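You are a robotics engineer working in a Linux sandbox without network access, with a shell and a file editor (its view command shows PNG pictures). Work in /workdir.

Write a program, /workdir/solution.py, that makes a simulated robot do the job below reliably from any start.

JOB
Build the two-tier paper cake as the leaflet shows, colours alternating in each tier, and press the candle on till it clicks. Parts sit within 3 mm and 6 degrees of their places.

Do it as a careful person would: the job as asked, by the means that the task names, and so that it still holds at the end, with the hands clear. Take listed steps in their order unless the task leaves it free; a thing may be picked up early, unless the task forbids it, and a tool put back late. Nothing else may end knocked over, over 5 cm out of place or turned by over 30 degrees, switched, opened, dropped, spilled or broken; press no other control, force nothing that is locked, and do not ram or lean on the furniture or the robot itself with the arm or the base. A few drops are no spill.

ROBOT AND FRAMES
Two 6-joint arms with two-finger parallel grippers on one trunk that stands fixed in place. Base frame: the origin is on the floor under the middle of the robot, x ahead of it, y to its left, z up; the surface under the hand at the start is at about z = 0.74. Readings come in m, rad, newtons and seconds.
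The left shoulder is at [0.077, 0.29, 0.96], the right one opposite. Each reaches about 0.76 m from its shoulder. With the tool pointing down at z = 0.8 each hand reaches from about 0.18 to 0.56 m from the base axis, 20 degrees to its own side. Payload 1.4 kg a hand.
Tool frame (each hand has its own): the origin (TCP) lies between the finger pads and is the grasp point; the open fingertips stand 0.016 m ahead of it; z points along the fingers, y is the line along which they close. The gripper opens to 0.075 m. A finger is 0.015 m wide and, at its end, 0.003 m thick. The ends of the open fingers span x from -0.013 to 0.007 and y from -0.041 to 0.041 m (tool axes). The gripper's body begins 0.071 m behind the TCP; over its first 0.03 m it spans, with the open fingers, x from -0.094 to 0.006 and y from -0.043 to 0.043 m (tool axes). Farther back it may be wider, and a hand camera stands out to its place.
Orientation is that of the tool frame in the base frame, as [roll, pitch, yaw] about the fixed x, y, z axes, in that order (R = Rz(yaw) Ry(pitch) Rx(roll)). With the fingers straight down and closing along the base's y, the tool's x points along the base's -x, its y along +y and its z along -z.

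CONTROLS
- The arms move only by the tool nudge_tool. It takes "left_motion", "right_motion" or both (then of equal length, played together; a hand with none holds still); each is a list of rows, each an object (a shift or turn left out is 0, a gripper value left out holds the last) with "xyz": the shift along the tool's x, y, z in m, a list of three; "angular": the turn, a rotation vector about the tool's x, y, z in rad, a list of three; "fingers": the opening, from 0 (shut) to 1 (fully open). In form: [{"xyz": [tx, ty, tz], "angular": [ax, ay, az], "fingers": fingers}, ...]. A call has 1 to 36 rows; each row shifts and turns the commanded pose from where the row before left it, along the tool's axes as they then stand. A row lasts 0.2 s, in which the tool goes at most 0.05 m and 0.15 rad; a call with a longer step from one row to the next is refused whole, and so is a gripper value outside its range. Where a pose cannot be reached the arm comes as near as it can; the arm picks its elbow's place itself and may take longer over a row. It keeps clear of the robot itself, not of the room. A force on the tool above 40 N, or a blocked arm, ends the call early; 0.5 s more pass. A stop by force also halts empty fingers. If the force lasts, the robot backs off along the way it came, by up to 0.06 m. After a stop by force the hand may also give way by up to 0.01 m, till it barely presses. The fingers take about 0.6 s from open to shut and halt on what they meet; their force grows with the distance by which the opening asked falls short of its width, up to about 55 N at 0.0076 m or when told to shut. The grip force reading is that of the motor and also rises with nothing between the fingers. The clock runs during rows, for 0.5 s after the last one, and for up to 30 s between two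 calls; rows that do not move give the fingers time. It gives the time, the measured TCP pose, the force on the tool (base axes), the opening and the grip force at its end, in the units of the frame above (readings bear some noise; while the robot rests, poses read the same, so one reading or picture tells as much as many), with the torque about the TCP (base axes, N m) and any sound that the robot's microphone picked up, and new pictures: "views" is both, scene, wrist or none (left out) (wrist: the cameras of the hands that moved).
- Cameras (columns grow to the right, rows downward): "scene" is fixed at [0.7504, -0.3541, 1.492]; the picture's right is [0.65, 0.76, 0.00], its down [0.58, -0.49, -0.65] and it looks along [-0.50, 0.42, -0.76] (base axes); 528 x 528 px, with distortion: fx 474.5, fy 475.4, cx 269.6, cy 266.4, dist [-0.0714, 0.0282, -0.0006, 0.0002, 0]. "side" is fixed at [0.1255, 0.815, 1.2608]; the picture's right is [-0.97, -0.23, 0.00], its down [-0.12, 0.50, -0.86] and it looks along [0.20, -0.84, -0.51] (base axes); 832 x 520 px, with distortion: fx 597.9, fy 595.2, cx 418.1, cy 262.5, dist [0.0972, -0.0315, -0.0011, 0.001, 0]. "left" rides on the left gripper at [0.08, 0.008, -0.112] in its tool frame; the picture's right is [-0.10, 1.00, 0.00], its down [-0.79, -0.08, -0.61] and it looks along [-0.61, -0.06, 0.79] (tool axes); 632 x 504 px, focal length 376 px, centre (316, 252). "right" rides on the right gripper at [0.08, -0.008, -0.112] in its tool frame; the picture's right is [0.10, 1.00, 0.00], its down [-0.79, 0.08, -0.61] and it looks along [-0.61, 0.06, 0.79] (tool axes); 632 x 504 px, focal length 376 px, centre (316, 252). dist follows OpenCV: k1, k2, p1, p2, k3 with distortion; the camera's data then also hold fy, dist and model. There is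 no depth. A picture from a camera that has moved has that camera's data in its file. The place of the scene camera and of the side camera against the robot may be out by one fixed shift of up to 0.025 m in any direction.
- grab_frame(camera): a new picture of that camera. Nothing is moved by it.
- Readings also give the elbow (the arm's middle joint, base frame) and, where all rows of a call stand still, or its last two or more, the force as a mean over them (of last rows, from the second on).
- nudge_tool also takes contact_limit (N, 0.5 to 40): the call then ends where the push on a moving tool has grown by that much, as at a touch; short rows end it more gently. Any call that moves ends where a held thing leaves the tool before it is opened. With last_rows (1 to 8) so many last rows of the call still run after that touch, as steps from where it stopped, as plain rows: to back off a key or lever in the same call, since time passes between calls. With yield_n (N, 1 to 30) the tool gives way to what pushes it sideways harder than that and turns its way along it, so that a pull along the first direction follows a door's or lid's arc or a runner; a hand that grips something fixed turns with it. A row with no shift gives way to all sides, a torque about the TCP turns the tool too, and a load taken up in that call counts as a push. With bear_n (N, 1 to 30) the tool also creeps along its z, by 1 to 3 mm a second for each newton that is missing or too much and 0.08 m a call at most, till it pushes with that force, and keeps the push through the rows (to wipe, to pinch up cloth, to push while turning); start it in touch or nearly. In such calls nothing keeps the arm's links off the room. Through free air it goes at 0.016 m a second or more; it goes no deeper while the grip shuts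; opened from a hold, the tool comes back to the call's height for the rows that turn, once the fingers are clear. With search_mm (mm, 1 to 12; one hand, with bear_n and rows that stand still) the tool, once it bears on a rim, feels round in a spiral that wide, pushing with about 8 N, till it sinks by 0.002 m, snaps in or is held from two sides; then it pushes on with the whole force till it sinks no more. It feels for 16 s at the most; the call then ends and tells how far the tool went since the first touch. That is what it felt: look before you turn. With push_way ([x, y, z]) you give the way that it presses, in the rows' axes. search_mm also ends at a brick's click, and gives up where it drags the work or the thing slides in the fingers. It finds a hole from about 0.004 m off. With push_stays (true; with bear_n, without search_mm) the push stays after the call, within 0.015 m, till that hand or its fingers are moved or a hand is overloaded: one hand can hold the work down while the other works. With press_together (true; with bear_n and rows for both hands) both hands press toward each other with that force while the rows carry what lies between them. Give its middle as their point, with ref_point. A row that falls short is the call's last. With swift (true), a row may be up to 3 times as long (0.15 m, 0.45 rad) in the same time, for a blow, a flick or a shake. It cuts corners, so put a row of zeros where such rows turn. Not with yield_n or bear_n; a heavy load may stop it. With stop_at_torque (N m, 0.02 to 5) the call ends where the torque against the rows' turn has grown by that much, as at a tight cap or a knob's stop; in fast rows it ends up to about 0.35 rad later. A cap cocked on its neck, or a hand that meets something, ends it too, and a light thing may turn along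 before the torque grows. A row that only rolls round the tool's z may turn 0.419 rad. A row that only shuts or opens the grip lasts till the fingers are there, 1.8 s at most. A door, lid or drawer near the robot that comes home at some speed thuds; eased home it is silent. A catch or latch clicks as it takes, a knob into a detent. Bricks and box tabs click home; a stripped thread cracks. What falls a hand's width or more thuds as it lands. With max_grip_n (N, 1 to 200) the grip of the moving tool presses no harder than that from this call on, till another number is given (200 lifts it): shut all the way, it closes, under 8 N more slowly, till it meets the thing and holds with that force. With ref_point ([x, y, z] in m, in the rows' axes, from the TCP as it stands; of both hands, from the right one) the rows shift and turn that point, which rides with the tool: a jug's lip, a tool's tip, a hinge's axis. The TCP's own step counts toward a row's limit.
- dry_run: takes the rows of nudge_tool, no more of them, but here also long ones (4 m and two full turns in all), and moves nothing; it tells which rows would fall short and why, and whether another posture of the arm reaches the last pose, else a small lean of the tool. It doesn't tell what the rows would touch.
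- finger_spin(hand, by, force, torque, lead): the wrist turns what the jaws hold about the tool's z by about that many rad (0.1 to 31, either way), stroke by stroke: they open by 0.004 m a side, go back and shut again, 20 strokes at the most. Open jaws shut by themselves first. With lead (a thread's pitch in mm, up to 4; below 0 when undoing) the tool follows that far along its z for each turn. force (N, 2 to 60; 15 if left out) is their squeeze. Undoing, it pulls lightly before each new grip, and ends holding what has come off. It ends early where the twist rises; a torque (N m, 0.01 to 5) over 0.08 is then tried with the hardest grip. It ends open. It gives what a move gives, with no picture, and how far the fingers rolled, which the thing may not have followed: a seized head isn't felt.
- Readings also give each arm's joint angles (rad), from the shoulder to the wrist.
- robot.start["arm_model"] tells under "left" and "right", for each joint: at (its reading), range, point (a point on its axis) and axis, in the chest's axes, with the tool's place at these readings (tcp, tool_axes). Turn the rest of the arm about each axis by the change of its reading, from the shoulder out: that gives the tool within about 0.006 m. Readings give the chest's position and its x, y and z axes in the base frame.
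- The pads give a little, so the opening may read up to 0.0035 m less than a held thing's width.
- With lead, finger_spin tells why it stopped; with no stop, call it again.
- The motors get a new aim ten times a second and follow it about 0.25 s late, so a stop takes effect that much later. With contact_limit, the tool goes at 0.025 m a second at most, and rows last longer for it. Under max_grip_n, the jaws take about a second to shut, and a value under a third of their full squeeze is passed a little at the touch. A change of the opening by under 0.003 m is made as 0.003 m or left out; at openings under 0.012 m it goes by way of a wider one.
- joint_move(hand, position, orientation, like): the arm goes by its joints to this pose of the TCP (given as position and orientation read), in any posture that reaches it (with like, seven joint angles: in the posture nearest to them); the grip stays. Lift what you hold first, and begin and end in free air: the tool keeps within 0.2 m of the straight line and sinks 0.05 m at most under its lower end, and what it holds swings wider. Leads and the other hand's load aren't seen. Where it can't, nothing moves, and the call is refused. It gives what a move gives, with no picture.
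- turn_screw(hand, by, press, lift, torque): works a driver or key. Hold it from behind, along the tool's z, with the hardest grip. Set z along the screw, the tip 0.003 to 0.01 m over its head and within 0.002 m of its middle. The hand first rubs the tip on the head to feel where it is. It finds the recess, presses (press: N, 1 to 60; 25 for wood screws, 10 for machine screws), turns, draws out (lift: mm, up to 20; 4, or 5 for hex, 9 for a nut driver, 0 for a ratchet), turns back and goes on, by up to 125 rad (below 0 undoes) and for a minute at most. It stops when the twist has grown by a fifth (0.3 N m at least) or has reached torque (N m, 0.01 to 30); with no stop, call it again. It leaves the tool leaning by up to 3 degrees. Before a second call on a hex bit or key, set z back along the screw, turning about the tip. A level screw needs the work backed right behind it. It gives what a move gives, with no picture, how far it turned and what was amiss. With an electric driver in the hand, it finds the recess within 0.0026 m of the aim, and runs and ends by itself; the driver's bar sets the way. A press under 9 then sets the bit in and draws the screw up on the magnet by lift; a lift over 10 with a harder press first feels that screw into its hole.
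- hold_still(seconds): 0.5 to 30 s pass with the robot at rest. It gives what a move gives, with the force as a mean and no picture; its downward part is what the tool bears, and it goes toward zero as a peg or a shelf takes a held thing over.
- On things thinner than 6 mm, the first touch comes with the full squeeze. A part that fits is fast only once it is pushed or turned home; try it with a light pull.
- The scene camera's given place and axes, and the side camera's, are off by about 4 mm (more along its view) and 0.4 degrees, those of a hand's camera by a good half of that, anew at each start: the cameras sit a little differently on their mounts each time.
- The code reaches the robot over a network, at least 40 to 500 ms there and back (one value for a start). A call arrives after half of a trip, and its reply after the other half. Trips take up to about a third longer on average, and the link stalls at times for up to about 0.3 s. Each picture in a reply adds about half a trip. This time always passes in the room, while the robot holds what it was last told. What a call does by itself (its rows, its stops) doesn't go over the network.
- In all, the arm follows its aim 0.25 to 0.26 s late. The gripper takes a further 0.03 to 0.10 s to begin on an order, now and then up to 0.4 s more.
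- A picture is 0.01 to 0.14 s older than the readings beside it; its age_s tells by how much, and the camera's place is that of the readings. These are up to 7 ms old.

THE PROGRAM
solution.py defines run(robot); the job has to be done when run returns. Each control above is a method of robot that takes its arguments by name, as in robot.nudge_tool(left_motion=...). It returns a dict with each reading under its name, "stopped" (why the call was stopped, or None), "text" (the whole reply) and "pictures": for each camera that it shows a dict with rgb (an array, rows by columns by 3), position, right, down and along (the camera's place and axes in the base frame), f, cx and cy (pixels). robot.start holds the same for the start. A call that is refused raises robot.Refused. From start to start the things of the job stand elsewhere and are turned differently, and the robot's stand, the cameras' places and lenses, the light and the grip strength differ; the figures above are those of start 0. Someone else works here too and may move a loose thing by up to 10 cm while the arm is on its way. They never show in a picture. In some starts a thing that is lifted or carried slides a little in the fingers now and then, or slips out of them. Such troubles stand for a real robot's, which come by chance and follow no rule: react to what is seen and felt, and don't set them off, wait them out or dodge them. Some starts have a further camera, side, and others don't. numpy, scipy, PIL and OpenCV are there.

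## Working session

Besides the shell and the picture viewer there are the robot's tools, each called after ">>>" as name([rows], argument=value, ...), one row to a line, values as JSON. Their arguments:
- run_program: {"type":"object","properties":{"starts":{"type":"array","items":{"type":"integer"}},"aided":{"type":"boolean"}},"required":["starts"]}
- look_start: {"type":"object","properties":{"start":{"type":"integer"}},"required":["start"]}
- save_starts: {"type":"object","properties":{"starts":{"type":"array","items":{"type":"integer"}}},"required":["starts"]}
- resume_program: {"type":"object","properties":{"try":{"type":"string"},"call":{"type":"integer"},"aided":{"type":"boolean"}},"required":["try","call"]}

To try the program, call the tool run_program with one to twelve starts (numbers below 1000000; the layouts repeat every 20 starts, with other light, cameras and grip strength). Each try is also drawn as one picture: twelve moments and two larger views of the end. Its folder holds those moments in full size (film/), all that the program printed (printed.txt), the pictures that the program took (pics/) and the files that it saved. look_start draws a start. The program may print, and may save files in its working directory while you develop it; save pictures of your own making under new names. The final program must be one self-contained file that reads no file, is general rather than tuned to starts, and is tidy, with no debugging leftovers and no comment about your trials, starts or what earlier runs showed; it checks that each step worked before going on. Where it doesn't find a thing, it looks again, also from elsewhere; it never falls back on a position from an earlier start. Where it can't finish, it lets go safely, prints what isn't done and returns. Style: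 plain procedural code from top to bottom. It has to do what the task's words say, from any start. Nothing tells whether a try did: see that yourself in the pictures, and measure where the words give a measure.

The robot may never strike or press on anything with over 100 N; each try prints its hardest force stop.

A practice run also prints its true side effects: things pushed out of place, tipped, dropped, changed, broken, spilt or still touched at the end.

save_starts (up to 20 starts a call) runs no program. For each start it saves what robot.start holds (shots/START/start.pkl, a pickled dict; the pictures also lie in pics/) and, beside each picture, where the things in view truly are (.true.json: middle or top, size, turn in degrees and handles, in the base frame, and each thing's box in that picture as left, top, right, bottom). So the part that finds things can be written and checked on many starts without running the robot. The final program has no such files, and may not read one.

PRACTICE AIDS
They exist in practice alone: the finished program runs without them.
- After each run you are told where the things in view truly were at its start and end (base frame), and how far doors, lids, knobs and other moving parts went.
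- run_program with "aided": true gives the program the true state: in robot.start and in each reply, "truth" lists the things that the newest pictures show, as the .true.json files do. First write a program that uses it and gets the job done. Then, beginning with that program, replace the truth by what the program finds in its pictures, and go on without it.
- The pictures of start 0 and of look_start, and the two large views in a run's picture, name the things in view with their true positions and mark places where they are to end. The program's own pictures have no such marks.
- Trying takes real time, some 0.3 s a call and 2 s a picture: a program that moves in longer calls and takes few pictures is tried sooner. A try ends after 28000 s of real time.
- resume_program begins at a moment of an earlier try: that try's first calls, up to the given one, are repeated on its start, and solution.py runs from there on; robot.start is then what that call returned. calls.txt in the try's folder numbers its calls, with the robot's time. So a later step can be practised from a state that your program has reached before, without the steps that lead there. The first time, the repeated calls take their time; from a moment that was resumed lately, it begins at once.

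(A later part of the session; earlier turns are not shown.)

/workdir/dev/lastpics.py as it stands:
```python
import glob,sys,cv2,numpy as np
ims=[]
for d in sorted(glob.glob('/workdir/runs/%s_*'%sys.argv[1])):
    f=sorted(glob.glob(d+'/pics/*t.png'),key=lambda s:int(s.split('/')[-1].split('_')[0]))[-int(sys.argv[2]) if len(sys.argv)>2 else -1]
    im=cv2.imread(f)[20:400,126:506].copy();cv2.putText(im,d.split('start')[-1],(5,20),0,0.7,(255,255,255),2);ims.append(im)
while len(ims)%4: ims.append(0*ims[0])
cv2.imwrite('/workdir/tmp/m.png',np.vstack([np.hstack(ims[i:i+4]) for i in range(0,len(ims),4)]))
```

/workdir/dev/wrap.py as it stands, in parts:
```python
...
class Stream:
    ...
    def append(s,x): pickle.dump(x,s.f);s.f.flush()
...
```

>>> run_program(starts=[2000,2001,2002,2003,2004,2005,2006,2007,2008,2009])

```text
start 2000: the program ran to its end; ended at 1025 s after 602 calls; force stops 0; side effects: none; picture: runs/055_start2000/film.png
truly, at the start (base frame, m): gold cake drum middle [0.27, 0.071, 0.804], turned 4.0 degrees; large pink cake wedge middle [0.211, 0.233, 0.772], turned 1.0 degrees; large brown cake wedge middle [0.212, 0.313, 0.772], turned -179.0 degrees; large pink cake wedge middle [0.307, 0.315, 0.772], turned 1.0 degrees; large brown cake wedge middle [0.207, 0.393, 0.772], turned 1.0 degrees; large pink cake wedge middle [0.309, 0.396, 0.772], turned -179.0 degrees; large brown cake wedge middle [0.312, 0.236, 0.772], turned -179.0 degrees; large pink cake wedge middle [0.407, 0.238, 0.772], turned 1.0 degrees; large brown cake wedge middle [0.408, 0.318, 0.772], turned -179.0 degrees; small tier board middle [0.389, -0.231, 0.778], turned -89.0 degrees; small yellow cake wedge middle [0.215, -0.107, 0.768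], turned 10.0 degrees; small white cake wedge middle [0.217, -0.186, 0.768], turned -6.0 degrees; small yellow cake wedge middle [0.285, -0.105, 0.768], turned -10.0 degrees; small white cake wedge middle [0.219, -0.267, 0.768], turned 7.0 degrees; small yellow cake wedge middle [0.289, -0.266, 0.768], turned 13.0 degrees; small white cake wedge middle [0.287, -0.185, 0.768], turned -3.0 degrees
truly, at the end (base frame, m): gold cake drum middle [0.27, 0.071, 0.804], turned 4.0 degrees; large pink cake wedge middle [0.27, 0.12, 0.784], turned 91.0 degrees; large brown cake wedge middle [0.235, 0.106, 0.784], turned 135.0 degrees; large pink cake wedge middle [0.271, 0.022, 0.784], turned -90.0 degrees; large brown cake wedge middle [0.305, 0.106, 0.784], turned 45.0 degrees; large pink cake wedge middle [0.221, 0.07, 0.784], turned -180.0 degrees; large brown cake wedge middle [0.236, 0.036, 0.784], turned -135.0 degrees; large pink cake wedge middle [0.32, 0.072, 0.784], turned 0.0 degrees; large brown cake wedge middle [0.306, 0.037, 0.784], turned -44.0 degrees; small tier board middle [0.27, 0.07, 0.823], turned 61.0 degrees; small yellow cake wedge middle [0.271, 0.039, 0.824], turned -88.0 degrees; small white cake wedge middle [0.243, 0.054, 0.824], turned -149.0 degrees; small yellow cake wedge middle [0.297, 0.087, 0.824], turned 32.0 degrees; small white cake wedge middle [0.298, 0.055, 0.824], turned -28.0 degrees; small yellow cake wedge middle [0.242, 0.085, 0.824], turned 152.0 degrees; small white cake wedge middle [0.269, 0.101, 0.824], turned 92.0 degrees
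The cake is built and the candle has clicked home.

start 2001: the program ran to its end; ended at 1153 s after 575 calls; force stops 0; side effects: none; picture: runs/055_start2001/film.png
truly, at the start (base frame, m): gold cake drum middle [0.437, 0.167, 0.804], turned -114.0 degrees; large pink cake wedge middle [0.33, 0.342, 0.772], turned -2.0 degrees; large brown cake wedge middle [0.335, 0.422, 0.772], turned 178.0 degrees; large pink cake wedge middle [0.43, 0.419, 0.772], turned -2.0 degrees; large brown cake wedge middle [0.335, 0.502, 0.772], turned -2.0 degrees; large pink cake wedge middle [0.436, 0.499, 0.772], turned 178.0 degrees; large brown cake wedge middle [0.431, 0.339, 0.772], turned 178.0 degrees; large pink cake wedge middle [0.526, 0.336, 0.772], turned -2.0 degrees; large brown cake wedge middle [0.531, 0.416, 0.772], turned 178.0 degrees; small tier board middle [0.502, -0.157, 0.778], turned -49.0 degrees; small yellow cake wedge middle [0.317, 0.002, 0.768], turned 7.0 degrees; small white cake wedge middle [0.314, -0.078, 0.768], turned -9.0 degrees; small yellow cake wedge middle [0.387, 0.0, 0.768], turned -13.0 degrees; small white cake wedge middle [0.312, -0.158, 0.768], turned 4.0 degrees; small yellow cake wedge middle [0.382, -0.161, 0.768], turned 10.0 degrees; small white cake wedge middle [0.37, -0.308, 0.763], turned 79.0 degrees
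truly, at the end (base frame, m): gold cake drum middle [0.437, 0.168, 0.804], turned -114.0 degrees; large pink cake wedge middle [0.436, 0.118, 0.784], turned -92.0 degrees; large brown cake wedge middle [0.473, 0.201, 0.784], turned 44.0 degrees; large pink cake wedge middle [0.438, 0.217, 0.784], turned 88.0 degrees; large brown cake wedge middle [0.472, 0.132, 0.784], turned -47.0 degrees; large pink cake wedge middle [0.387, 0.169, 0.784], turned 178.0 degrees; large brown cake wedge middle [0.401, 0.133, 0.784], turned -137.0 degrees; large pink cake wedge middle [0.486, 0.166, 0.784], turned -2.0 degrees; large brown cake wedge middle [0.402, 0.203, 0.784], turned 133.0 degrees; small tier board middle [0.437, 0.167, 0.823], turned 57.0 degrees; small yellow cake wedge middle [0.436, 0.136, 0.824], turned -91.0 degrees; small white cake wedge middle [0.437, 0.198, 0.824], turned 89.0 degrees; small yellow cake wedge middle [0.464, 0.183, 0.824], turned 28.0 degrees; small white cake wedge middle [0.463, 0.152, 0.824], turned -32.0 degrees; small yellow cake wedge middle [0.409, 0.184, 0.824], turned 149.0 degrees; small white cake wedge middle [0.41, 0.153, 0.824], turned -151.0 degrees
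The cake is built and the candle has clicked home.

start 2002: the program ran to its end; ended at 1141 s after 588 calls; force stops 0; side effects: none; picture: runs/055_start2002/film.png
truly, at the start (base frame, m): gold cake drum middle [0.493, 0.075, 0.804], turned -92.0 degrees; large pink cake wedge middle [0.379, 0.247, 0.772], turned -2.0 degrees; large brown cake wedge middle [0.385, 0.327, 0.772], turned 178.0 degrees; large pink cake wedge middle [0.479, 0.324, 0.772], turned -2.0 degrees; large brown cake wedge middle [0.384, 0.407, 0.772], turned -2.0 degrees; large pink cake wedge middle [0.485, 0.404, 0.772], turned 178.0 degrees; large brown cake wedge middle [0.48, 0.244, 0.772], turned 178.0 degrees; large pink cake wedge middle [0.575, 0.24, 0.772], turned -2.0 degrees; large brown cake wedge middle [0.581, 0.32, 0.772], turned 178.0 degrees; small tier board middle [0.557, -0.247, 0.778], turned -78.0 degrees; small yellow cake wedge middle [0.364, -0.093, 0.768], turned 7.0 degrees; small white cake wedge middle [0.362, -0.172, 0.768], turned -9.0 degrees; small yellow cake wedge middle [0.434, -0.095, 0.768], turned -13.0 degrees; small white cake wedge middle [0.359, -0.253, 0.768], turned 4.0 degrees; small yellow cake wedge middle [0.429, -0.256, 0.768], turned 10.0 degrees; small white cake wedge middle [0.432, -0.175, 0.768], turned -6.0 degrees
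truly, at the end (base frame, m): gold cake drum middle [0.493, 0.075, 0.804], turned -92.0 degrees; large pink cake wedge middle [0.496, 0.125, 0.784], turned 86.0 degrees; large brown cake wedge middle [0.529, 0.108, 0.784], turned 41.0 degrees; large pink cake wedge middle [0.444, 0.079, 0.784], turned 176.0 degrees; large brown cake wedge middle [0.526, 0.039, 0.784], turned -48.0 degrees; large pink cake wedge middle [0.49, 0.026, 0.784], turned -93.0 degrees; large brown cake wedge middle [0.46, 0.113, 0.784], turned 131.0 degrees; large pink cake wedge middle [0.543, 0.072, 0.784], turned -4.0 degrees; large brown cake wedge middle [0.455, 0.042, 0.784], turned -139.0 degrees; small tier board middle [0.493, 0.075, 0.823], turned -4.0 degrees; small yellow cake wedge middle [0.467, 0.092, 0.824], turned 147.0 degrees; small white cake wedge middle [0.494, 0.105, 0.824], turned 87.0 degrees; small yellow cake wedge middle [0.52, 0.089, 0.824], turned 27.0 degrees; small white cake wedge middle [0.466, 0.061, 0.824], turned -153.0 degrees; small yellow cake wedge middle [0.49, 0.043, 0.824], turned -93.0 degrees; small white cake wedge middle [0.518, 0.057, 0.824], turned -34.0 degrees
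The cake is built and the candle has clicked home.

start 2003: the program ran to its end; ended at 1045 s after 573 calls; force stops 0; side effects: none; picture: runs/055_start2003/film.png
truly, at the start (base frame, m): gold cake drum middle [0.384, 0.112, 0.804], turned -88.0 degrees; large pink cake wedge middle [0.258, 0.276, 0.772], turned 2.0 degrees; large brown cake wedge middle [0.258, 0.356, 0.772], turned -178.0 degrees; large pink cake wedge middle [0.353, 0.359, 0.772], turned 2.0 degrees; large brown cake wedge middle [0.252, 0.436, 0.772], turned 2.0 degrees; large pink cake wedge middle [0.353, 0.439, 0.772], turned -178.0 degrees; large brown cake wedge middle [0.359, 0.28, 0.772], turned -178.0 degrees; large pink cake wedge middle [0.454, 0.283, 0.772], turned 2.0 degrees; large brown cake wedge middle [0.454, 0.363, 0.772], turned -178.0 degrees; small tier board middle [0.443, -0.186, 0.778], turned -88.0 degrees; small yellow cake wedge middle [0.268, -0.065, 0.768], turned 11.0 degrees; small white cake wedge middle [0.27, -0.144, 0.768], turned -5.0 degrees; small yellow cake wedge middle [0.337, -0.061, 0.768], turned -9.0 degrees; small white cake wedge middle [0.274, -0.224, 0.768], turned 8.0 degrees; small yellow cake wedge middle [0.344, -0.222, 0.768], turned 14.0 degrees; small white cake wedge middle [0.34, -0.141, 0.768], turned -2.0 degrees
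truly, at the end (base frame, m): gold cake drum middle [0.384, 0.112, 0.804], turned -88.0 degrees; large pink cake wedge middle [0.382, 0.161, 0.784], turned 92.0 degrees; large brown cake wedge middle [0.348, 0.145, 0.784], turned 137.0 degrees; large pink cake wedge middle [0.433, 0.114, 0.784], turned 2.0 degrees; large brown cake wedge middle [0.418, 0.148, 0.784], turned 47.0 degrees; large pink cake wedge middle [0.334, 0.11, 0.784], turned -178.0 degrees; large brown cake wedge middle [0.42, 0.079, 0.784], turned -43.0 degrees; large pink cake wedge middle [0.386, 0.063, 0.784], turned -88.0 degrees; large brown cake wedge middle [0.351, 0.075, 0.784], turned -133.0 degrees; small tier board middle [0.384, 0.112, 0.823], turned -58.0 degrees; small yellow cake wedge middle [0.356, 0.128, 0.824], turned 150.0 degrees; small white cake wedge middle [0.411, 0.097, 0.824], turned -29.0 degrees; small yellow cake wedge middle [0.411, 0.128, 0.824], turned 31.0 degrees; small white cake wedge middle [0.358, 0.095, 0.824], turned -149.0 degrees; small yellow cake wedge middle [0.385, 0.081, 0.824], turned -89.0 degrees; small white cake wedge middle [0.383, 0.143, 0.824], turned 90.0 degrees
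The cake is built and the candle has clicked home.

start 2004: the program ran to its end; ended at 1158 s after 612 calls; force stops 0; side effects: none; picture: runs/055_start2004/film.png
truly, at the start (base frame, m): gold cake drum middle [0.338, 0.089, 0.804], turned -94.0 degrees; large pink cake wedge middle [0.23, 0.264, 0.772], turned -4.0 degrees; large brown cake wedge middle [0.238, 0.344, 0.772], turned 176.0 degrees; large pink cake wedge middle [0.333, 0.338, 0.772], turned -4.0 degrees; large brown cake wedge middle [0.24, 0.424, 0.772], turned -4.0 degrees; large pink cake wedge middle [0.341, 0.417, 0.772], turned 176.0 degrees; large brown cake wedge middle [0.331, 0.258, 0.772], turned 176.0 degrees; large pink cake wedge middle [0.426, 0.252, 0.772], turned -4.0 degrees; large brown cake wedge middle [0.434, 0.331, 0.772], turned 176.0 degrees; small tier board middle [0.387, -0.228, 0.778], turned -74.0 degrees; small yellow cake wedge middle [0.205, -0.075, 0.768], turned 5.0 degrees; small white cake wedge middle [0.199, -0.154, 0.768], turned -11.0 degrees; small yellow cake wedge middle [0.274, -0.079, 0.768], turned -15.0 degrees; small white cake wedge middle [0.194, -0.235, 0.768], turned 2.0 degrees; small yellow cake wedge middle [0.264, -0.24, 0.768], turned 8.0 degrees; small white cake wedge middle [0.269, -0.159, 0.768], turned -8.0 degrees
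truly, at the end (base frame, m): gold cake drum middle [0.338, 0.089, 0.804], turned -94.0 degrees; large pink cake wedge middle [0.342, 0.138, 0.784], turned 87.0 degrees; large brown cake wedge middle [0.306, 0.126, 0.784], turned 132.0 degrees; large pink cake wedge middle [0.336, 0.04, 0.784], turned -93.0 degrees; large brown cake wedge middle [0.375, 0.121, 0.784], turned 42.0 degrees; large pink cake wedge middle [0.289, 0.092, 0.784], turned 177.0 degrees; large brown cake wedge middle [0.301, 0.056, 0.784], turned -138.0 degrees; large pink cake wedge middle [0.388, 0.086, 0.784], turned -4.0 degrees; large brown cake wedge middle [0.371, 0.053, 0.784], turned -49.0 degrees; small tier board middle [0.338, 0.089, 0.823], turned 75.0 degrees; small yellow cake wedge middle [0.335, 0.057, 0.824], turned -92.0 degrees; small white cake wedge middle [0.31, 0.075, 0.824], turned -154.0 degrees; small yellow cake wedge middle [0.366, 0.102, 0.824], turned 27.0 degrees; small white cake wedge middle [0.364, 0.072, 0.824], turned -33.0 degrees; small yellow cake wedge middle [0.311, 0.107, 0.824], turned 146.0 degrees; small white cake wedge middle [0.34, 0.121, 0.824], turned 85.0 degrees
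The cake is built and the candle has clicked home.

start 2005: the program ran to its end; ended at 920 s after 509 calls; force stops 0; side effects: none; picture: runs/055_start2005/film.png
truly, at the start (base frame, m): gold cake drum middle [0.383, 0.175, 0.804], turned -17.0 degrees; large pink cake wedge middle [0.298, 0.342, 0.772], turned 2.0 degrees; large brown cake wedge middle [0.298, 0.422, 0.772], turned -178.0 degrees; large pink cake wedge middle [0.393, 0.426, 0.772], turned 2.0 degrees; large brown cake wedge middle [0.291, 0.502, 0.772], turned 2.0 degrees; large pink cake wedge middle [0.393, 0.506, 0.772], turned -178.0 degrees; large brown cake wedge middle [0.399, 0.346, 0.772], turned -178.0 degrees; large pink cake wedge middle [0.494, 0.35, 0.772], turned 2.0 degrees; large brown cake wedge middle [0.494, 0.43, 0.772], turned -178.0 degrees; small tier board middle [0.5, -0.133, 0.778], turned -11.0 degrees; small yellow cake wedge middle [0.309, 0.002, 0.768], turned 11.0 degrees; small white cake wedge middle [0.312, -0.077, 0.768], turned -5.0 degrees; small yellow cake wedge middle [0.379, 0.006, 0.768], turned -9.0 degrees; small white cake wedge middle [0.315, -0.158, 0.768], turned 8.0 degrees; small yellow cake wedge middle [0.385, -0.155, 0.768], turned 14.0 degrees; small white cake wedge middle [0.382, -0.075, 0.768], turned -2.0 degrees
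truly, at the end (base frame, m): gold cake drum middle [0.383, 0.175, 0.804], turned -17.0 degrees; large pink cake wedge middle [0.433, 0.178, 0.784], turned 3.0 degrees; large brown cake wedge middle [0.42, 0.143, 0.784], turned -42.0 degrees; large pink cake wedge middle [0.386, 0.126, 0.784], turned -87.0 degrees; large brown cake wedge middle [0.416, 0.212, 0.784], turned 48.0 degrees; large pink cake wedge middle [0.334, 0.172, 0.784], turned -177.0 degrees; large brown cake wedge middle [0.346, 0.209, 0.784], turned 138.0 degrees; large pink cake wedge middle [0.38, 0.224, 0.784], turned 93.0 degrees; large brown cake wedge middle [0.35, 0.137, 0.784], turned -132.0 degrees; small tier board middle [0.383, 0.176, 0.823], turned 19.0 degrees; small yellow cake wedge middle [0.386, 0.145, 0.824], turned -85.0 degrees; small white cake wedge middle [0.411, 0.162, 0.824], turned -26.0 degrees; small yellow cake wedge middle [0.409, 0.193, 0.824], turned 33.0 degrees; small white cake wedge middle [0.38, 0.208, 0.824], turned 93.0 degrees; small yellow cake wedge middle [0.354, 0.19, 0.824], turned 154.0 degrees; small white cake wedge middle [0.357, 0.16, 0.824], turned -146.0 degrees
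The cake is built and the candle has clicked home.

start 2006: the program ran to its end; ended at 1096 s after 577 calls; force stops 0; side effects: none; picture: runs/055_start2006/film.png
truly, at the start (base frame, m): gold cake drum middle [0.441, 0.109, 0.804], turned -107.0 degrees; large pink cake wedge middle [0.373, 0.281, 0.772], turned -1.0 degrees; large brown cake wedge middle [0.377, 0.361, 0.772], turned 179.0 degrees; large pink cake wedge middle [0.472, 0.361, 0.772], turned -1.0 degrees; large brown cake wedge middle [0.375, 0.441, 0.772], turned -1.0 degrees; large pink cake wedge middle [0.476, 0.441, 0.772], turned 179.0 degrees; large brown cake wedge middle [0.475, 0.281, 0.772], turned 179.0 degrees; large pink cake wedge middle [0.569, 0.28, 0.772], turned -1.0 degrees; large brown cake wedge middle [0.573, 0.36, 0.772], turned 179.0 degrees; small tier board middle [0.537, -0.188, 0.778], turned -91.0 degrees; small yellow cake wedge middle [0.367, -0.059, 0.768], turned 8.0 degrees; small white cake wedge middle [0.366, -0.138, 0.768], turned -8.0 degrees; small yellow cake wedge middle [0.437, -0.059, 0.768], turned -12.0 degrees; small white cake wedge middle [0.365, -0.219, 0.768], turned 5.0 degrees; small yellow cake wedge middle [0.435, -0.254, 0.768], turned -80.0 degrees; small white cake wedge middle [0.436, -0.139, 0.768], turned -5.0 degrees
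truly, at the end (base frame, m): gold cake drum middle [0.442, 0.109, 0.804], turned -107.0 degrees; large pink cake wedge middle [0.44, 0.06, 0.784], turned -92.0 degrees; large brown cake wedge middle [0.478, 0.142, 0.784], turned 43.0 degrees; large pink cake wedge middle [0.492, 0.107, 0.784], turned -2.0 degrees; large brown cake wedge middle [0.405, 0.075, 0.784], turned -136.0 degrees; large pink cake wedge middle [0.443, 0.158, 0.784], turned 89.0 degrees; large brown cake wedge middle [0.475, 0.073, 0.784], turned -47.0 degrees; large pink cake wedge middle [0.392, 0.111, 0.784], turned 179.0 degrees; large brown cake wedge middle [0.408, 0.145, 0.784], turned 134.0 degrees; small tier board middle [0.441, 0.108, 0.823], turned -59.0 degrees; small yellow cake wedge middle [0.469, 0.123, 0.824], turned 28.0 degrees; small white cake wedge middle [0.442, 0.14, 0.824], turned 87.0 degrees; small yellow cake wedge middle [0.415, 0.125, 0.824], turned 146.0 degrees; small white cake wedge middle [0.413, 0.093, 0.824], turned -154.0 degrees; small yellow cake wedge middle [0.439, 0.076, 0.824], turned -94.0 degrees; small white cake wedge middle [0.468, 0.092, 0.824], turned -34.0 degrees
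The cake is built and the candle has clicked home.

start 2007: the program ran to its end; ended at 1166 s after 557 calls; force stops 0; side effects: none; picture: runs/055_start2007/film.png
truly, at the start (base frame, m): gold cake drum middle [0.44, 0.098, 0.804], turned 179.0 degrees; large pink cake wedge middle [0.323, 0.292, 0.772], turned 0.0 degrees; large brown cake wedge middle [0.327, 0.372, 0.772], turned 180.0 degrees; large pink cake wedge middle [0.421, 0.371, 0.772], turned 0.0 degrees; large brown cake wedge middle [0.324, 0.452, 0.772], turned 0.0 degrees; large pink cake wedge middle [0.425, 0.451, 0.772], turned 180.0 degrees; large brown cake wedge middle [0.424, 0.291, 0.772], turned 180.0 degrees; large pink cake wedge middle [0.519, 0.291, 0.772], turned 0.0 degrees; large brown cake wedge middle [0.522, 0.371, 0.772], turned 180.0 degrees; small tier board middle [0.487, -0.177, 0.778], turned -90.0 degrees; small yellow cake wedge middle [0.317, -0.048, 0.768], turned 9.0 degrees; small white cake wedge middle [0.317, -0.128, 0.768], turned -7.0 degrees; small yellow cake wedge middle [0.387, -0.048, 0.768], turned -11.0 degrees; small white cake wedge middle [0.316, -0.208, 0.768], turned 6.0 degrees; small yellow cake wedge middle [0.386, -0.209, 0.768], turned 12.0 degrees; small white cake wedge middle [0.387, -0.128, 0.768], turned -4.0 degrees
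truly, at the end (base frame, m): gold cake drum middle [0.44, 0.098, 0.804], turned 179.0 degrees; large pink cake wedge middle [0.489, 0.098, 0.784], turned 1.0 degrees; large brown cake wedge middle [0.475, 0.063, 0.784], turned -44.0 degrees; large pink cake wedge middle [0.391, 0.098, 0.784], turned -179.0 degrees; large brown cake wedge middle [0.405, 0.063, 0.784], turned -134.0 degrees; large pink cake wedge middle [0.439, 0.049, 0.784], turned -90.0 degrees; large brown cake wedge middle [0.405, 0.133, 0.784], turned 135.0 degrees; large pink cake wedge middle [0.439, 0.148, 0.784], turned 90.0 degrees; large brown cake wedge middle [0.474, 0.133, 0.784], turned 45.0 degrees; small tier board middle [0.44, 0.098, 0.823], turned -62.0 degrees; small yellow cake wedge middle [0.44, 0.066, 0.824], turned -90.0 degrees; small white cake wedge middle [0.44, 0.129, 0.824], turned 90.0 degrees; small yellow cake wedge middle [0.468, 0.113, 0.824], turned 29.0 degrees; small white cake wedge middle [0.413, 0.081, 0.824], turned -149.0 degrees; small yellow cake wedge middle [0.414, 0.113, 0.824], turned 151.0 degrees; small white cake wedge middle [0.468, 0.083, 0.824], turned -31.0 degrees
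The cake is built and the candle has clicked home.

start 2008: the program ran to its end; ended at 1262 s after 568 calls; force stops 0; side effects: none; picture: runs/055_start2008/film.png
truly, at the start (base frame, m): gold cake drum middle [0.31, 0.136, 0.804], turned -173.0 degrees; large pink cake wedge middle [0.226, 0.301, 0.772], turned -1.0 degrees; large brown cake wedge middle [0.231, 0.381, 0.772], turned 179.0 degrees; large pink cake wedge middle [0.326, 0.379, 0.772], turned -1.0 degrees; large brown cake wedge middle [0.23, 0.461, 0.772], turned -1.0 degrees; large pink cake wedge middle [0.331, 0.459, 0.772], turned 179.0 degrees; large brown cake wedge middle [0.327, 0.299, 0.772], turned 179.0 degrees; large pink cake wedge middle [0.422, 0.297, 0.772], turned -1.0 degrees; large brown cake wedge middle [0.427, 0.377, 0.772], turned 179.0 degrees; small tier board middle [0.408, -0.174, 0.778], turned -85.0 degrees; small yellow cake wedge middle [0.215, -0.039, 0.768], turned 8.0 degrees; small white cake wedge middle [0.214, -0.118, 0.768], turned -8.0 degrees; small yellow cake wedge middle [0.286, -0.04, 0.768], turned -12.0 degrees; small white cake wedge middle [0.212, -0.199, 0.768], turned 5.0 degrees; small yellow cake wedge middle [0.295, -0.222, 0.768], turned 47.0 degrees; small white cake wedge middle [0.284, -0.12, 0.768], turned -5.0 degrees
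truly, at the end (base frame, m): gold cake drum middle [0.31, 0.136, 0.804], turned -173.0 degrees; large pink cake wedge middle [0.31, 0.086, 0.784], turned -91.0 degrees; large brown cake wedge middle [0.277, 0.172, 0.784], turned 134.0 degrees; large pink cake wedge middle [0.262, 0.138, 0.784], turned 178.0 degrees; large brown cake wedge middle [0.346, 0.17, 0.784], turned 44.0 degrees; large pink cake wedge middle [0.312, 0.185, 0.784], turned 89.0 degrees; large brown cake wedge middle [0.274, 0.102, 0.784], turned -136.0 degrees; large pink cake wedge middle [0.359, 0.135, 0.784], turned -2.0 degrees; large brown cake wedge middle [0.345, 0.101, 0.784], turned -46.0 degrees; small tier board middle [0.31, 0.137, 0.823], turned 65.0 degrees; small yellow cake wedge middle [0.283, 0.153, 0.824], turned 148.0 degrees; small white cake wedge middle [0.31, 0.167, 0.824], turned 88.0 degrees; small yellow cake wedge middle [0.337, 0.151, 0.824], turned 29.0 degrees; small white cake wedge middle [0.282, 0.123, 0.824], turned -152.0 degrees; small yellow cake wedge middle [0.308, 0.106, 0.824], turned -93.0 degrees; small white cake wedge middle [0.336, 0.119, 0.824], turned -32.0 degrees
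The cake is built and the candle has clicked home.

start 2009: the program ran to its end; ended at 1366 s after 626 calls; force stops 0; side effects: none; picture: runs/055_start2009/film.png
truly, at the start (base frame, m): gold cake drum middle [0.438, -0.029, 0.804], turned -88.0 degrees; large pink cake wedge middle [0.313, 0.135, 0.772], turned 2.0 degrees; large brown cake wedge middle [0.314, 0.215, 0.772], turned -178.0 degrees; large pink cake wedge middle [0.408, 0.218, 0.772], turned 2.0 degrees; large brown cake wedge middle [0.308, 0.295, 0.772], turned 2.0 degrees; large pink cake wedge middle [0.409, 0.298, 0.772], turned -178.0 degrees; large brown cake wedge middle [0.414, 0.138, 0.772], turned -178.0 degrees; large pink cake wedge middle [0.509, 0.142, 0.772], turned 2.0 degrees; large brown cake wedge middle [0.51, 0.222, 0.772], turned -178.0 degrees; small tier board middle [0.496, -0.327, 0.778], turned -88.0 degrees; small yellow cake wedge middle [0.321, -0.205, 0.768], turned 11.0 degrees; small white cake wedge middle [0.324, -0.285, 0.768], turned -5.0 degrees; small yellow cake wedge middle [0.391, -0.202, 0.768], turned -9.0 degrees; small white cake wedge middle [0.327, -0.365, 0.768], turned 8.0 degrees; small yellow cake wedge middle [0.397, -0.363, 0.768], turned 14.0 degrees; small white cake wedge middle [0.394, -0.282, 0.768], turned -2.0 degrees
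truly, at the end (base frame, m): gold cake drum middle [0.439, -0.029, 0.804], turned -88.0 degrees; large pink cake wedge middle [0.44, -0.079, 0.784], turned -88.0 degrees; large brown cake wedge middle [0.402, 0.006, 0.784], turned 136.0 degrees; large pink cake wedge middle [0.437, 0.02, 0.784], turned 92.0 degrees; large brown cake wedge middle [0.475, -0.063, 0.784], turned -43.0 degrees; large pink cake wedge middle [0.388, -0.028, 0.784], turned -179.0 degrees; large brown cake wedge middle [0.405, -0.064, 0.784], turned -134.0 degrees; large pink cake wedge middle [0.488, -0.028, 0.784], turned 2.0 degrees; large brown cake wedge middle [0.473, 0.006, 0.784], turned 47.0 degrees; small tier board middle [0.439, -0.029, 0.823], turned -11.0 degrees; small yellow cake wedge middle [0.41, -0.016, 0.824], turned 151.0 degrees; small white cake wedge middle [0.437, 0.001, 0.824], turned 91.0 degrees; small yellow cake wedge middle [0.439, -0.061, 0.824], turned -89.0 degrees; small white cake wedge middle [0.467, -0.044, 0.824], turned -29.0 degrees; small yellow cake wedge middle [0.467, -0.013, 0.824], turned 30.0 degrees; small white cake wedge middle [0.412, -0.046, 0.824], turned -149.0 degrees
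The cake is built and the candle has clicked home.
```

```bash
cd /workdir; cp solution.py good/solution_055.py; cat > dev/measure.py <<'E'
import sys,numpy as np
wrap=lambda a,p=360:(a+p/2)%p-p/2
for l in sys.stdin:
    v=np.array(l.replace(';',' ').split(),float);c=v[1:3];out='%d'%v[0];ph=[]
    for W,n,r in ((v[3:27].reshape(8,3),8,49.5),(v[27:].reshape(6,3),6,31.7)):
        p=W[:,:2]-c;a=np.degrees(np.arctan2(p[:,1],p[:,0]));b=a-(np.arange(n)%2)*360/n
        f=np.degrees(np.angle(np.exp(1j*np.radians(b)*n/2).sum()))/(n/2);s=a-wrap(b-f,720/n);ph.append(f)
        e=np.linalg.norm(p-r*np.c_[np.cos(np.radians(s)),np.sin(np.radians(s))],axis=1)
        out+='  seats %d/%d max %.1f mm %.1f deg'%(len(set(np.rint((s-f)*n/360).astype(int)%n)),n,e.max(),abs(wrap(W[:,2]-s)).max())
    print(out,' twist %.1f'%wrap(ph[1]-ph[0],30))
E
python3 dev/measure.py <<'E'
2000 270 71; 270 120 91 235 106 135 271 22 -90 305 106 45 221 70 -180 236 36 -135 320 72 0 306 37 -44; 271 39 -88 243 54 -149 297 87 32 298 55 -28 242 85 152 269 101 92
2001 437 168; 436 118 -92 473 201 44 438 217 88 472 132 -47 387 169 178 401 133 -137 486 166 -2 402 203 133; 436 136 -91 437 198 89 464 183 28 463 152 -32 409 184 149 410 153 -151
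2002 493 75; 496 125 86 529 108 41 444 79 176 526 39 -48 490 26 -93 460 113 131 543 72 -4 455 42 -139; 467 92 147 494 105 87 520 89 27 466 61 -153 490 43 -93 518 57 -34
2003 384 112; 382 161 92 348 145 137 433 114 2 418 148 47 334 110 -178 420 79 -43 386 63 -88 351 75 -133; 356 128 150 411 97 -29 411 128 31 358 95 -149 385 81 -89 383 143 90
2004 338 89; 342 138 87 306 126 132 336 40 -93 375 121 42 289 92 177 301 56 -138 388 86 -4 371 53 -49; 335 57 -92 310 75 -154 366 102 27 364 72 -33 311 107 146 340 121 85
2005 383 175; 433 178 3 420 143 -42 386 126 -87 416 212 48 334 172 -177 346 209 138 380 224 93 350 137 -132; 386 145 -85 411 162 -26 409 193 33 380 208 93 354 190 154 357 160 -146
2006 442 109; 440 60 -92 478 142 43 492 107 -2 405 75 -136 443 158 89 475 73 -47 392 111 179 408 145 134; 469 123 28 442 140 87 415 125 146 413 93 -154 439 76 -94 468 92 -34
2007 440 98; 489 98 1 475 63 -44 391 98 -179 405 63 -134 439 49 -90 405 133 135 439 148 90 474 133 45; 440 66 -90 440 129 90 468 113 29 413 81 -149 414 113 151 468 83 -31
2008 310 136; 310 86 -91 277 172 134 262 138 178 346 170 44 312 185 89 274 102 -136 359 135 -2 345 101 -46; 283 153 148 310 167 88 337 151 29 282 123 -152 308 106 -93 336 119 -32
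2009 439 -29; 440 -79 -88 402 6 136 437 20 92 475 -63 -43 388 -28 -179 405 -64 -134 488 -28 2 473 6 47; 410 -16 151 437 1 91 439 -61 -89 467 -44 -29 467 -13 30 412 -46 -149
E
python3 dev/lastpics.py 055
```

```text
2000  seats 8/8 max 0.8 mm 0.7 deg  seats 6/6 max 1.7 mm 0.7 deg  twist 1.0
2001  seats 8/8 max 1.3 mm 0.8 deg  seats 6/6 max 1.8 mm 1.2 deg  twist 0.4
2002  seats 8/8 max 1.1 mm 0.5 deg  seats 6/6 max 1.9 mm 0.6 deg  twist -0.1
2003  seats 8/8 max 0.8 mm 0.4 deg  seats 6/6 max 1.1 mm 1.5 deg  twist -0.9
2004  seats 8/8 max 1.1 mm 0.5 deg  seats 6/6 max 1.0 mm 2.1 deg  twist -0.6
2005  seats 8/8 max 1.2 mm 0.5 deg  seats 6/6 max 2.7 mm 1.1 deg  twist 0.4
2006  seats 8/8 max 1.0 mm 1.1 deg  seats 6/6 max 2.3 mm 1.9 deg  twist 0.0
2007  seats 8/8 max 1.2 mm 0.9 deg  seats 6/6 max 1.7 mm 1.4 deg  twist 0.3
2008  seats 8/8 max 1.7 mm 0.5 deg  seats 6/6 max 1.8 mm 1.5 deg  twist -1.1
2009  seats 8/8 max 2.4 mm 0.9 deg  seats 6/6 max 2.0 mm 2.2 deg  twist 1.2
```

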